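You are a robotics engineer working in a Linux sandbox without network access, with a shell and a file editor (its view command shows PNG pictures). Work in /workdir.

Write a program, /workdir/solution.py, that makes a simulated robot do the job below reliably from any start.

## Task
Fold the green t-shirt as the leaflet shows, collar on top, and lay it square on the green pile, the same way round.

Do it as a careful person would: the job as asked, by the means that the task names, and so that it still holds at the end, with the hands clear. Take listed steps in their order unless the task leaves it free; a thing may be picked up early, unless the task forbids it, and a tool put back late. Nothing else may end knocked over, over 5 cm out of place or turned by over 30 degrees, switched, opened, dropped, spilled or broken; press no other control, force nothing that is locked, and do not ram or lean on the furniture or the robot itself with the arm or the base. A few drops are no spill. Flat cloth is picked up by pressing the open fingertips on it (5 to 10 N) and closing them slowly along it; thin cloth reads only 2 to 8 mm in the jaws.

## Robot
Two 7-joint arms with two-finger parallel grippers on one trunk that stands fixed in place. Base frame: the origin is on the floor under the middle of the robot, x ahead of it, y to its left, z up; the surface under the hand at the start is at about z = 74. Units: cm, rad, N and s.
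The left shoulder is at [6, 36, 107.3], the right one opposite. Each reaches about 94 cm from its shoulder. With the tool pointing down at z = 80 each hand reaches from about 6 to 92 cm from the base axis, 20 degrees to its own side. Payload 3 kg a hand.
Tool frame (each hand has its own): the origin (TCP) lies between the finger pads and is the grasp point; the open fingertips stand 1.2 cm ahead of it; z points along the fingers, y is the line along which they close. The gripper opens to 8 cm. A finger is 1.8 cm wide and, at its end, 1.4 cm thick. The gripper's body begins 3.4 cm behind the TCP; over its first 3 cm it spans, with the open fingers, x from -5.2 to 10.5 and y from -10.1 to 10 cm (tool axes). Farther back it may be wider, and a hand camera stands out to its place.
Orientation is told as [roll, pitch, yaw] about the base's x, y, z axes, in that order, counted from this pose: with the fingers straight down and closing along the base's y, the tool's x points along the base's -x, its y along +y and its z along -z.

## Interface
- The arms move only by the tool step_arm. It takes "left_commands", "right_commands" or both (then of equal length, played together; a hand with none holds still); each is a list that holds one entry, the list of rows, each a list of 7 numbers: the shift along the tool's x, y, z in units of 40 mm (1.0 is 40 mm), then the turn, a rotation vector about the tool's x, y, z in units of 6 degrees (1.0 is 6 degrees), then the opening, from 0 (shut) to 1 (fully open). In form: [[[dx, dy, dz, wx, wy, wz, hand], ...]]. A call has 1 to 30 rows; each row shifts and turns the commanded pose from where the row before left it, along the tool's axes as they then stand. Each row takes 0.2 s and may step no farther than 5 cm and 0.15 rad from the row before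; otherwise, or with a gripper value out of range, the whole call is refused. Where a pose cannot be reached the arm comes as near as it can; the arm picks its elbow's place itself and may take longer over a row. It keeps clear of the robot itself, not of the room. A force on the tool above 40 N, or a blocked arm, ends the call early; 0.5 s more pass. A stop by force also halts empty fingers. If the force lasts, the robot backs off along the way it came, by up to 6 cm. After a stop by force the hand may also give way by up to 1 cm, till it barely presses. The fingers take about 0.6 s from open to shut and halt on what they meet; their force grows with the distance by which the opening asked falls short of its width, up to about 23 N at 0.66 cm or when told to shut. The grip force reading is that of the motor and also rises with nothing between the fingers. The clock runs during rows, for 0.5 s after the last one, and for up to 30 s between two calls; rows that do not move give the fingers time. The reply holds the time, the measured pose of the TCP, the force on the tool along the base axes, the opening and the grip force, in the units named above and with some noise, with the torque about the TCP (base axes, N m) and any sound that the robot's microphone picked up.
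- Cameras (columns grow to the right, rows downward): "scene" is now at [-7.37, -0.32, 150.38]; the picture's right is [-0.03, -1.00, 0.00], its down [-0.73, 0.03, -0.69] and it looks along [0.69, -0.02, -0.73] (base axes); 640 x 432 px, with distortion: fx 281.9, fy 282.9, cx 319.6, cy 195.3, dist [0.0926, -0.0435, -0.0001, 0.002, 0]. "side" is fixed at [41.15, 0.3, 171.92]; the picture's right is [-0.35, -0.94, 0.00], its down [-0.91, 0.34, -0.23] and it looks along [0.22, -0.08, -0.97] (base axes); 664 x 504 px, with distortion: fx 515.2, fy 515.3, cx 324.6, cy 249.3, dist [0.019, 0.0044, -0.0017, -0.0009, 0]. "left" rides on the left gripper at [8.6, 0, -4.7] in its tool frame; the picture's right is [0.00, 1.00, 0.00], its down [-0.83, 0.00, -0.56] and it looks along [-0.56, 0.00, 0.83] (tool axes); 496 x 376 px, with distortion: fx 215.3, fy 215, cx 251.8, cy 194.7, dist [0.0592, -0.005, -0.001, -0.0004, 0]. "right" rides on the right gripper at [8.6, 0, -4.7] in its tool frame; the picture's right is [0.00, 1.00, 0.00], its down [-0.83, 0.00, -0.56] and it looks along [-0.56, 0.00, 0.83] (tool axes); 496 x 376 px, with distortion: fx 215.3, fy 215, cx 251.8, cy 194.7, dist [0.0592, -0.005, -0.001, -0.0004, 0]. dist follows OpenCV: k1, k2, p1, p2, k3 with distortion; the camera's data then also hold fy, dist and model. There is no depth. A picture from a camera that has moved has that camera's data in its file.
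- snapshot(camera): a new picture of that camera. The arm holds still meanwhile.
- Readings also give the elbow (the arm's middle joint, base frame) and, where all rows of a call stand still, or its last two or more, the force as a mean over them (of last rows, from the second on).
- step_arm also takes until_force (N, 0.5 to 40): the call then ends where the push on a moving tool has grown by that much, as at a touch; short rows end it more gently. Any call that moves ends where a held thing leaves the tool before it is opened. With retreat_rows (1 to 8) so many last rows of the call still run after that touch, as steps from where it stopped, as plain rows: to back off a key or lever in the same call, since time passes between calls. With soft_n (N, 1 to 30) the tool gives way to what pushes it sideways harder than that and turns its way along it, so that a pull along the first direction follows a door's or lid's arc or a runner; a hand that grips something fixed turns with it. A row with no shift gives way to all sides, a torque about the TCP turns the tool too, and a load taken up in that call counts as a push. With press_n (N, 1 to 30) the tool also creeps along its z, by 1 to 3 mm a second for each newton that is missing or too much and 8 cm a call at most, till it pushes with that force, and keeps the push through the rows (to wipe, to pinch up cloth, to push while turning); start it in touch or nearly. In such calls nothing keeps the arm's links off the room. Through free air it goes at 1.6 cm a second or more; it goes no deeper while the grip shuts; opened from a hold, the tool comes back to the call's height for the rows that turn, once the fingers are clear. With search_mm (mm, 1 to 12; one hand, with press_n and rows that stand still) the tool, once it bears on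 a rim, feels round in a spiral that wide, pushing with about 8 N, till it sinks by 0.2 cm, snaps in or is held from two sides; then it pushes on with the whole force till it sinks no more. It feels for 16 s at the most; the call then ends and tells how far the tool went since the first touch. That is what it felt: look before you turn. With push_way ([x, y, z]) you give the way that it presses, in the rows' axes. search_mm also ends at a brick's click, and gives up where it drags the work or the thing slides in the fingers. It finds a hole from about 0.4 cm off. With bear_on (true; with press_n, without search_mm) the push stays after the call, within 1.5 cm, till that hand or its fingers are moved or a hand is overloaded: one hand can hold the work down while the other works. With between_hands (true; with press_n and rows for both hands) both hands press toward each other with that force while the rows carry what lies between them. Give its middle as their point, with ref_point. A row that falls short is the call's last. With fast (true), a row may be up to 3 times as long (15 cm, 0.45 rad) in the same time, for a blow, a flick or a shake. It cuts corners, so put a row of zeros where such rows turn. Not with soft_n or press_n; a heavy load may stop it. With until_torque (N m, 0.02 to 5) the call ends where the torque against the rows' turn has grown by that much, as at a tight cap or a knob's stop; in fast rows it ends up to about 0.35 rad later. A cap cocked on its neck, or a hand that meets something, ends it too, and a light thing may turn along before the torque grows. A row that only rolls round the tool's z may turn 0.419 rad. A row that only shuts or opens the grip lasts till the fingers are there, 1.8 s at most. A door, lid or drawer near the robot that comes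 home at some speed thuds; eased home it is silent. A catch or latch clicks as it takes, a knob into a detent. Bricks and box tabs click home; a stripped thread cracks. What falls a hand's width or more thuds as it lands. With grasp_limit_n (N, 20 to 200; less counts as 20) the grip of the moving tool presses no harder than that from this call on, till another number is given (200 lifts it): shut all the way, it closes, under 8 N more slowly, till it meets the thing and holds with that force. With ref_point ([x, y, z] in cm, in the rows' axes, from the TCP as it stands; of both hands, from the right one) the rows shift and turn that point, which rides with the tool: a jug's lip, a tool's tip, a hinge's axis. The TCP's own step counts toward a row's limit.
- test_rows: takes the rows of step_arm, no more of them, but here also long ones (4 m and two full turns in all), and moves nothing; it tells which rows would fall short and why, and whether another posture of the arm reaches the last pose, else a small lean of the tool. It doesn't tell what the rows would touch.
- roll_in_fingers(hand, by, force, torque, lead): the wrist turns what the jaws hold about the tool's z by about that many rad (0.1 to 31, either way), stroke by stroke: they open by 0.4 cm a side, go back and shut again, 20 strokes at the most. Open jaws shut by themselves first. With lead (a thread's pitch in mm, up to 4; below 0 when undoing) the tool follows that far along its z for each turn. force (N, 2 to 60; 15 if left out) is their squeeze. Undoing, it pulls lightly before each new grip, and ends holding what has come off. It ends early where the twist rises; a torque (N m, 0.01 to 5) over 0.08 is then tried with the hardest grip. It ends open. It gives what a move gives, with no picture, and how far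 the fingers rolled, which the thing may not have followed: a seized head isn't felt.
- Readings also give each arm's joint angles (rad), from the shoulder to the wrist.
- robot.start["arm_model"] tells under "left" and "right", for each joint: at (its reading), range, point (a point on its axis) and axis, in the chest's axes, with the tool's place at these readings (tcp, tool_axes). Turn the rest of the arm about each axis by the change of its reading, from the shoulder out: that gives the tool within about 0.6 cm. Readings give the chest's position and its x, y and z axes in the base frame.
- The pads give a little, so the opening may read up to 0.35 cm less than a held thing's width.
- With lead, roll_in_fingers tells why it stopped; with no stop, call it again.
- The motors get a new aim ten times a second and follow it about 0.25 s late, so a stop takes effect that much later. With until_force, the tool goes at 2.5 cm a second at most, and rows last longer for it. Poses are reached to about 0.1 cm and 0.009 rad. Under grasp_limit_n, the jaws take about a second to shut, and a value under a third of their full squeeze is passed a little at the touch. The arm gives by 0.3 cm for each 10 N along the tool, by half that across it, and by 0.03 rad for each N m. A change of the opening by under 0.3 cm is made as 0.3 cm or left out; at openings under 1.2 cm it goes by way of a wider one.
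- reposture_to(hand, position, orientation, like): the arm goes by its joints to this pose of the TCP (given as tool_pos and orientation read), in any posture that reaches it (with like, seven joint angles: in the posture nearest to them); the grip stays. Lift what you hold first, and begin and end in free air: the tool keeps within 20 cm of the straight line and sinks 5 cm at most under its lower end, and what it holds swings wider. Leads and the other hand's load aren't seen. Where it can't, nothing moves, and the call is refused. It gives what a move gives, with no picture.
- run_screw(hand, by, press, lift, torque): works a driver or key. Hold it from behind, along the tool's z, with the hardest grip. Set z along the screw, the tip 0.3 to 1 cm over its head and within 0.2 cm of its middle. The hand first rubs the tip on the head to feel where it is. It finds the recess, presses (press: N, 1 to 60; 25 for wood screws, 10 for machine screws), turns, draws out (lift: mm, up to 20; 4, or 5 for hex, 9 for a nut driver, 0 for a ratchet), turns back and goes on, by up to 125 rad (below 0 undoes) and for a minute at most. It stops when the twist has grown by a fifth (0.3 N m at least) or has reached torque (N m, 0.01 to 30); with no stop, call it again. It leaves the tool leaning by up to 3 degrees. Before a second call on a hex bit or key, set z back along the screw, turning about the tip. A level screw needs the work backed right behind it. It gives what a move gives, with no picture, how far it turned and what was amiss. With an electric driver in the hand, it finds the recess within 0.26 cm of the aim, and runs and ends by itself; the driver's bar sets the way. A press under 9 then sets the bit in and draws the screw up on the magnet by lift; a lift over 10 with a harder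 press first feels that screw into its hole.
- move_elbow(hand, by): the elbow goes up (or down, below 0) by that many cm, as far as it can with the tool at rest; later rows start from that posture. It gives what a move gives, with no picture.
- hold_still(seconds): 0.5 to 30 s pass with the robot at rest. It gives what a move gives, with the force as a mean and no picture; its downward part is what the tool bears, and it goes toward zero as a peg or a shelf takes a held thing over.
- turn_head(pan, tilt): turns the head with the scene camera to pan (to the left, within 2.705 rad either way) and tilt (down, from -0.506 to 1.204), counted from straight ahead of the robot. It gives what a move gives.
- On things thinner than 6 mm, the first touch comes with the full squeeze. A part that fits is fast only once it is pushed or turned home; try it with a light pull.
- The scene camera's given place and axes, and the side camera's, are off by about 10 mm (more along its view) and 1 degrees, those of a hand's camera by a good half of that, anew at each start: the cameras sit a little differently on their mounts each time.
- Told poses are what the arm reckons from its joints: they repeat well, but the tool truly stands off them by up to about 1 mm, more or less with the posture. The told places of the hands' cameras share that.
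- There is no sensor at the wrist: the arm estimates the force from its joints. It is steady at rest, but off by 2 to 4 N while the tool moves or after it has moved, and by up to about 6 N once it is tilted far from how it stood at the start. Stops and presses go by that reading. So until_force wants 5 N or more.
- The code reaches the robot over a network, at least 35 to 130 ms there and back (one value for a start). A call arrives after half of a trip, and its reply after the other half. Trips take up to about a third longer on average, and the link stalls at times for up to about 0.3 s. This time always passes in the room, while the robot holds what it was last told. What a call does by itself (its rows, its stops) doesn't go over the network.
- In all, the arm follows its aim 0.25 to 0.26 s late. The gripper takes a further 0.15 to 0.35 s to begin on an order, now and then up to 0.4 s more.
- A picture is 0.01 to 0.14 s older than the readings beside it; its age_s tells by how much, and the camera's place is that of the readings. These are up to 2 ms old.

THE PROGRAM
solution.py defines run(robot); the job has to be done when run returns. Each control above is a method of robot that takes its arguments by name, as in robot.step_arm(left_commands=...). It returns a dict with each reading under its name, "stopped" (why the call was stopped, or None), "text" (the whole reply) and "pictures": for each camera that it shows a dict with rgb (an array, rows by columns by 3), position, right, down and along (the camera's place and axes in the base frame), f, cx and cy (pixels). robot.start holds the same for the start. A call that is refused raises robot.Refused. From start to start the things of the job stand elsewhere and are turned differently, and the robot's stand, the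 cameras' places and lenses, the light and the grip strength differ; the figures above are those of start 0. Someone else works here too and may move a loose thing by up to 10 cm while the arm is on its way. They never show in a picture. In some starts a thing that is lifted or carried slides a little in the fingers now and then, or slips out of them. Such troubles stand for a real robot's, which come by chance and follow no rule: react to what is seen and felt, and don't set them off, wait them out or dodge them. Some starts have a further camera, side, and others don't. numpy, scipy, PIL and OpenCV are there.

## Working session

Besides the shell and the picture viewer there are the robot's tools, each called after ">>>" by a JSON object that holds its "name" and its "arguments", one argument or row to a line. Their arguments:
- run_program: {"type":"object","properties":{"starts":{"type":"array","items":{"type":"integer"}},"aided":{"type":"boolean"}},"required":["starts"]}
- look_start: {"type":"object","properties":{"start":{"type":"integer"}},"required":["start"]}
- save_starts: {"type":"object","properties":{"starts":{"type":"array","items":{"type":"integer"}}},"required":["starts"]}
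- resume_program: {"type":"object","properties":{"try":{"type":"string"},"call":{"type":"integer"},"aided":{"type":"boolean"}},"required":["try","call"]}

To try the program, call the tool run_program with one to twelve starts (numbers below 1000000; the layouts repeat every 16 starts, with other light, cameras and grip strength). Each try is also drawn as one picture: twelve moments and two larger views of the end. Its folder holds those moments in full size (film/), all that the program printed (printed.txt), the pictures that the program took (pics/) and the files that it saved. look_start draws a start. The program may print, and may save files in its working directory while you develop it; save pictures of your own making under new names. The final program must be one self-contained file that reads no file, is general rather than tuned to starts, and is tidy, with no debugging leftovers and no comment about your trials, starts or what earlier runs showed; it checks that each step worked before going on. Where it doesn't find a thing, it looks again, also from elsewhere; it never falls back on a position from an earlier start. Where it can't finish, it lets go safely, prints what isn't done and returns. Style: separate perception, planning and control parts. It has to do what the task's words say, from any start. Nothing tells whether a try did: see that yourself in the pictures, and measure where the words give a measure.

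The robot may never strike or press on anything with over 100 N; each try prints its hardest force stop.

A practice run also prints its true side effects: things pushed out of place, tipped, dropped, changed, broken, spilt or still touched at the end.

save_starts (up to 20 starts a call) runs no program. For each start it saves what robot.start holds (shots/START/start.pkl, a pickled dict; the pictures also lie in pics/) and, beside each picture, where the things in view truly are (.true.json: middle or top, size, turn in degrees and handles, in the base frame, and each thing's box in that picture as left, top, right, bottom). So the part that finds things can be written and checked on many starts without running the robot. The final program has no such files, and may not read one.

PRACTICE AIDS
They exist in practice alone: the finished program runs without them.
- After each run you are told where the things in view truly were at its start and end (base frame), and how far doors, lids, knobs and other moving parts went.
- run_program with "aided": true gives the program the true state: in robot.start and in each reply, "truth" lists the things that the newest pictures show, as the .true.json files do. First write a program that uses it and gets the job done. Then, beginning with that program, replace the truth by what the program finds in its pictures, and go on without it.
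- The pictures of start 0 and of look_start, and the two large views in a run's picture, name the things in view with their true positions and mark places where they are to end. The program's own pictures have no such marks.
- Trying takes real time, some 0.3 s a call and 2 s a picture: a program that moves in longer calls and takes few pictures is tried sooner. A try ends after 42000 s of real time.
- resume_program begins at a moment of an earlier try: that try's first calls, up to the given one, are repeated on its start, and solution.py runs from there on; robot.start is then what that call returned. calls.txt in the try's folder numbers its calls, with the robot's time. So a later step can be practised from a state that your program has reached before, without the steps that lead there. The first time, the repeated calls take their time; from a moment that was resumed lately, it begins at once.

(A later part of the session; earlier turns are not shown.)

View /tmp/a.png

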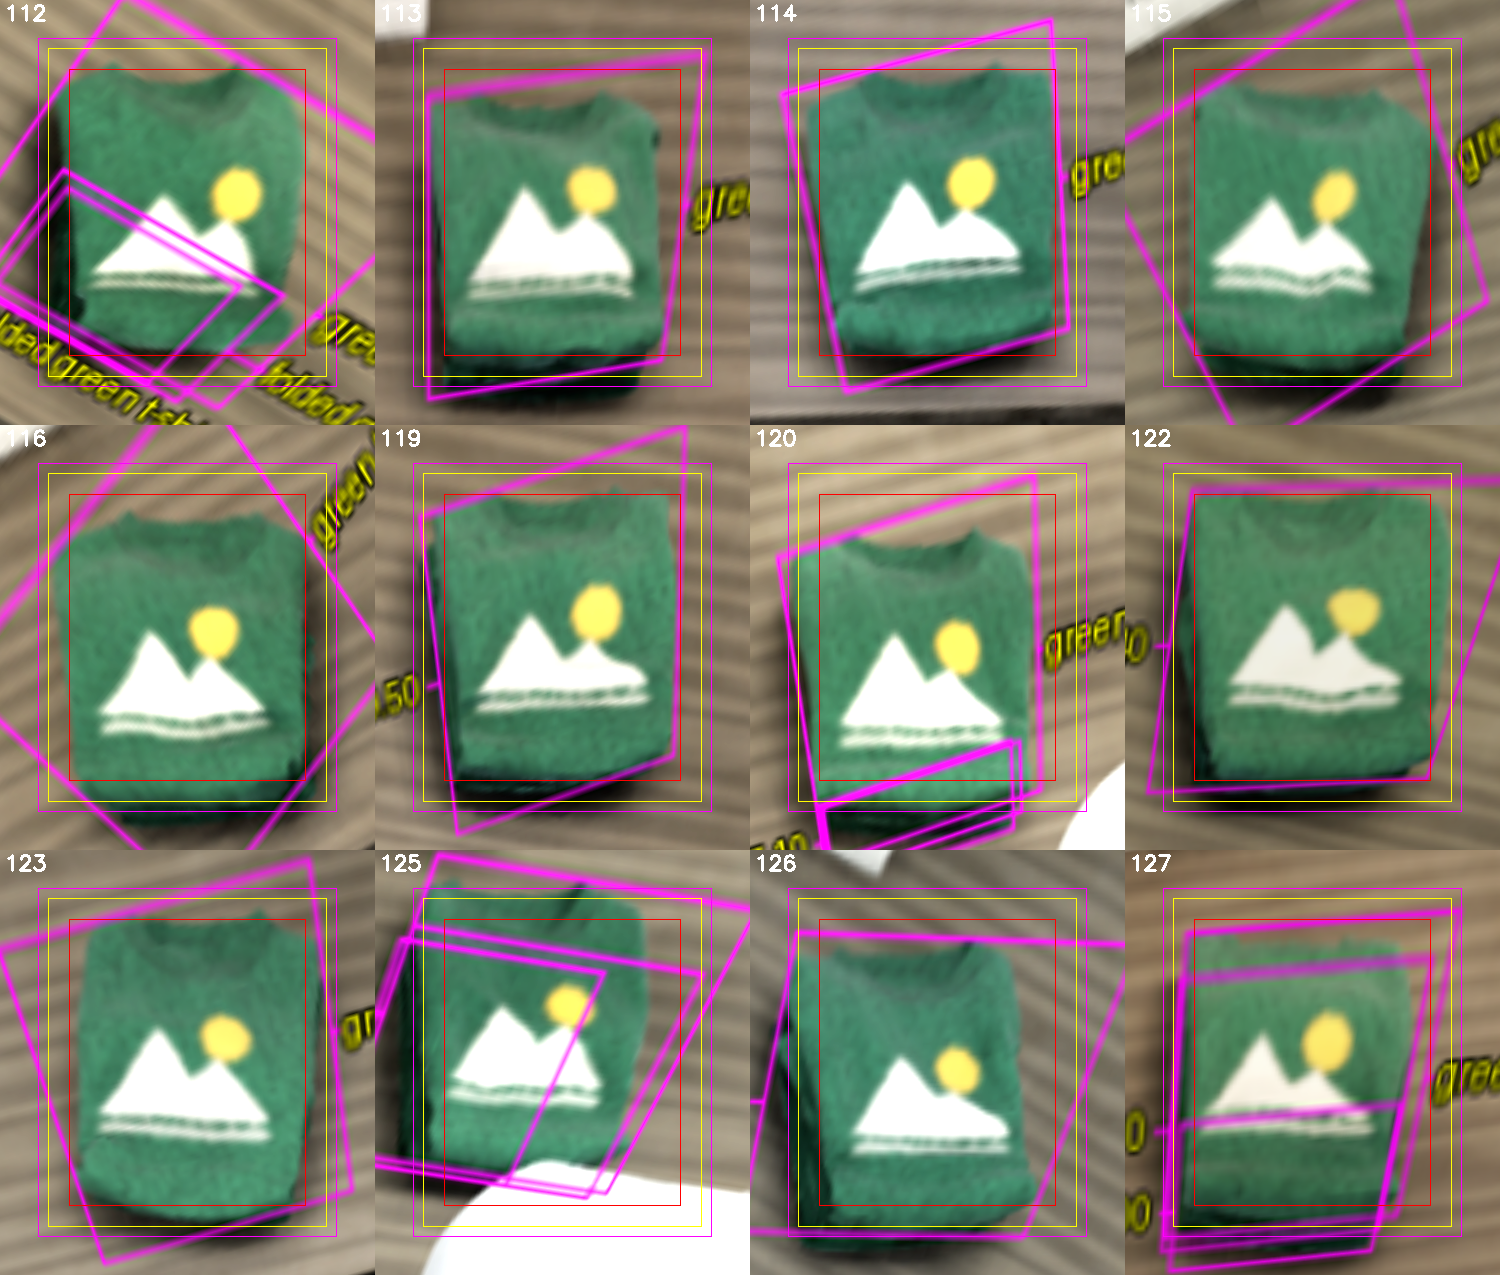

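```bash
cd /workdir; python3 - <<'E'
from PIL import Image
o=Image.new('RGB',(1280,1200))
for i,s in enumerate((112,123)): o.paste(Image.open(f'runs/027_start{s}/film.png').crop((0,0,1280,600)),(0,600*i))
o.save('/tmp/a.png')
E
grep -nE "open\(|truth|pickle|imwrite|aided|TODO|debug" solution.py; grep -n "print(" solution.py; grep -E "^(import|from)" solution.py; cmp solution.py runs/027_start127/solution.py && echo "final file is the one tried"
```

```text
385:def find_print(view, near, top):
394:    frame = find_print(view, near, top)
406:    (measured, before), now = first, find_print(view, near, top)
1309:        askew = wrap(heading(find_print(view, self.pile.origin, self.top + 2).axis) - heading(self.pile.axis)
1330:                print(f'{step.__name__}: {failure}')
1335:        print(f'Not done: {undone}.')
import contextlib
import itertools
import time
import cv2
import numpy as np
from scipy.optimize import least_squares
from scipy.spatial.transform import Rotation
final file is the one tried
```

View /tmp/a.png

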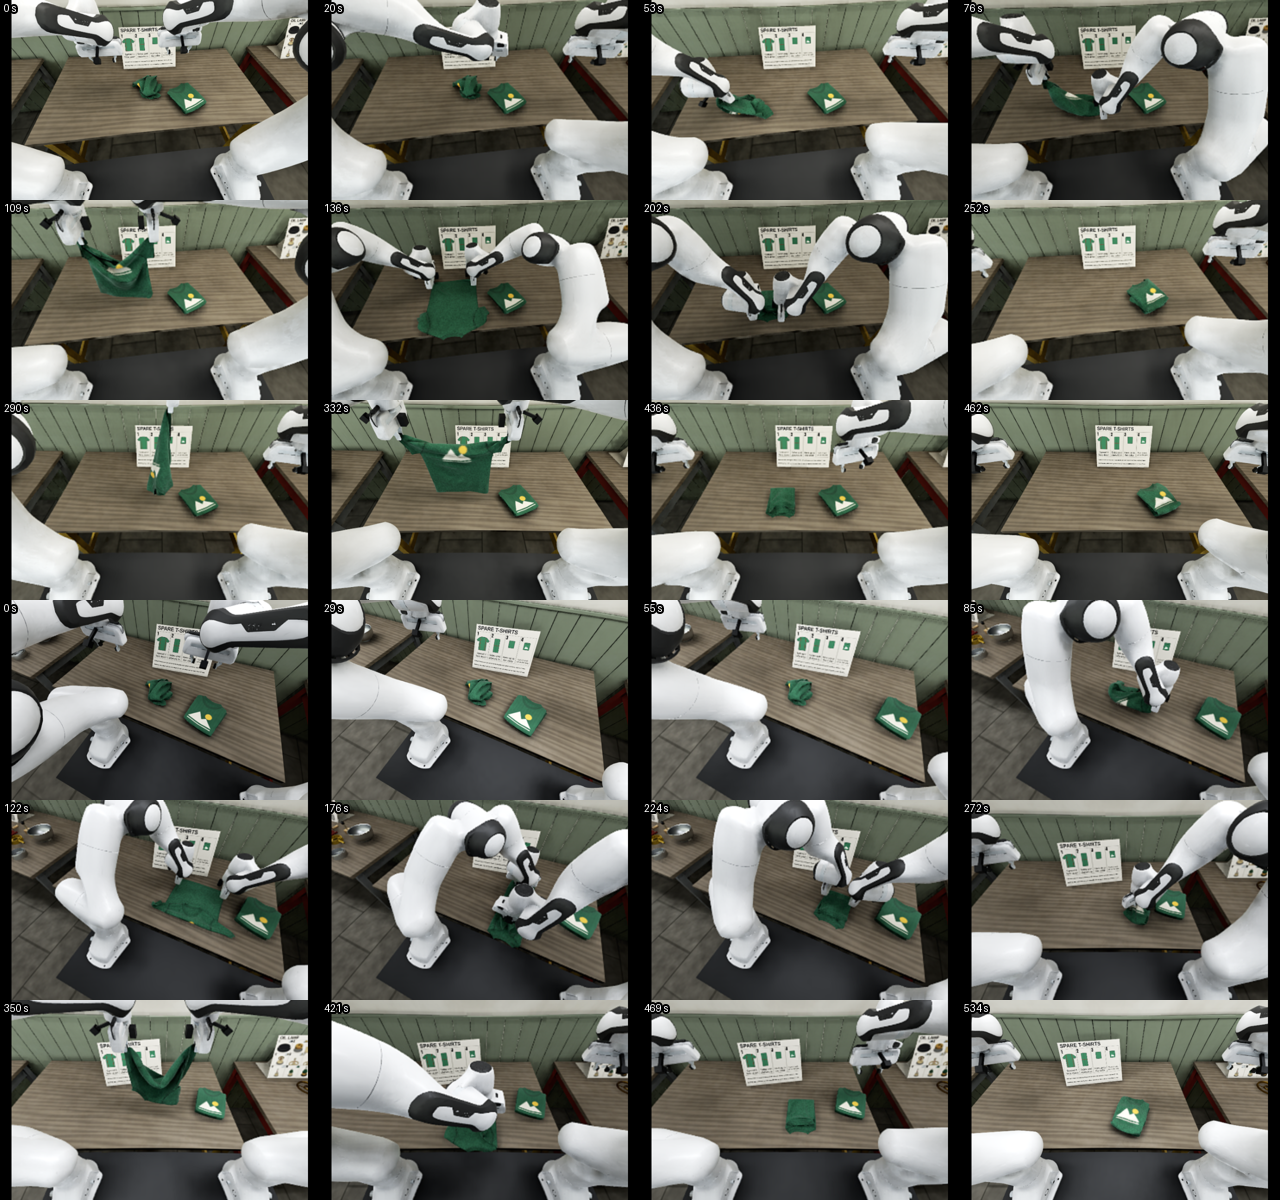

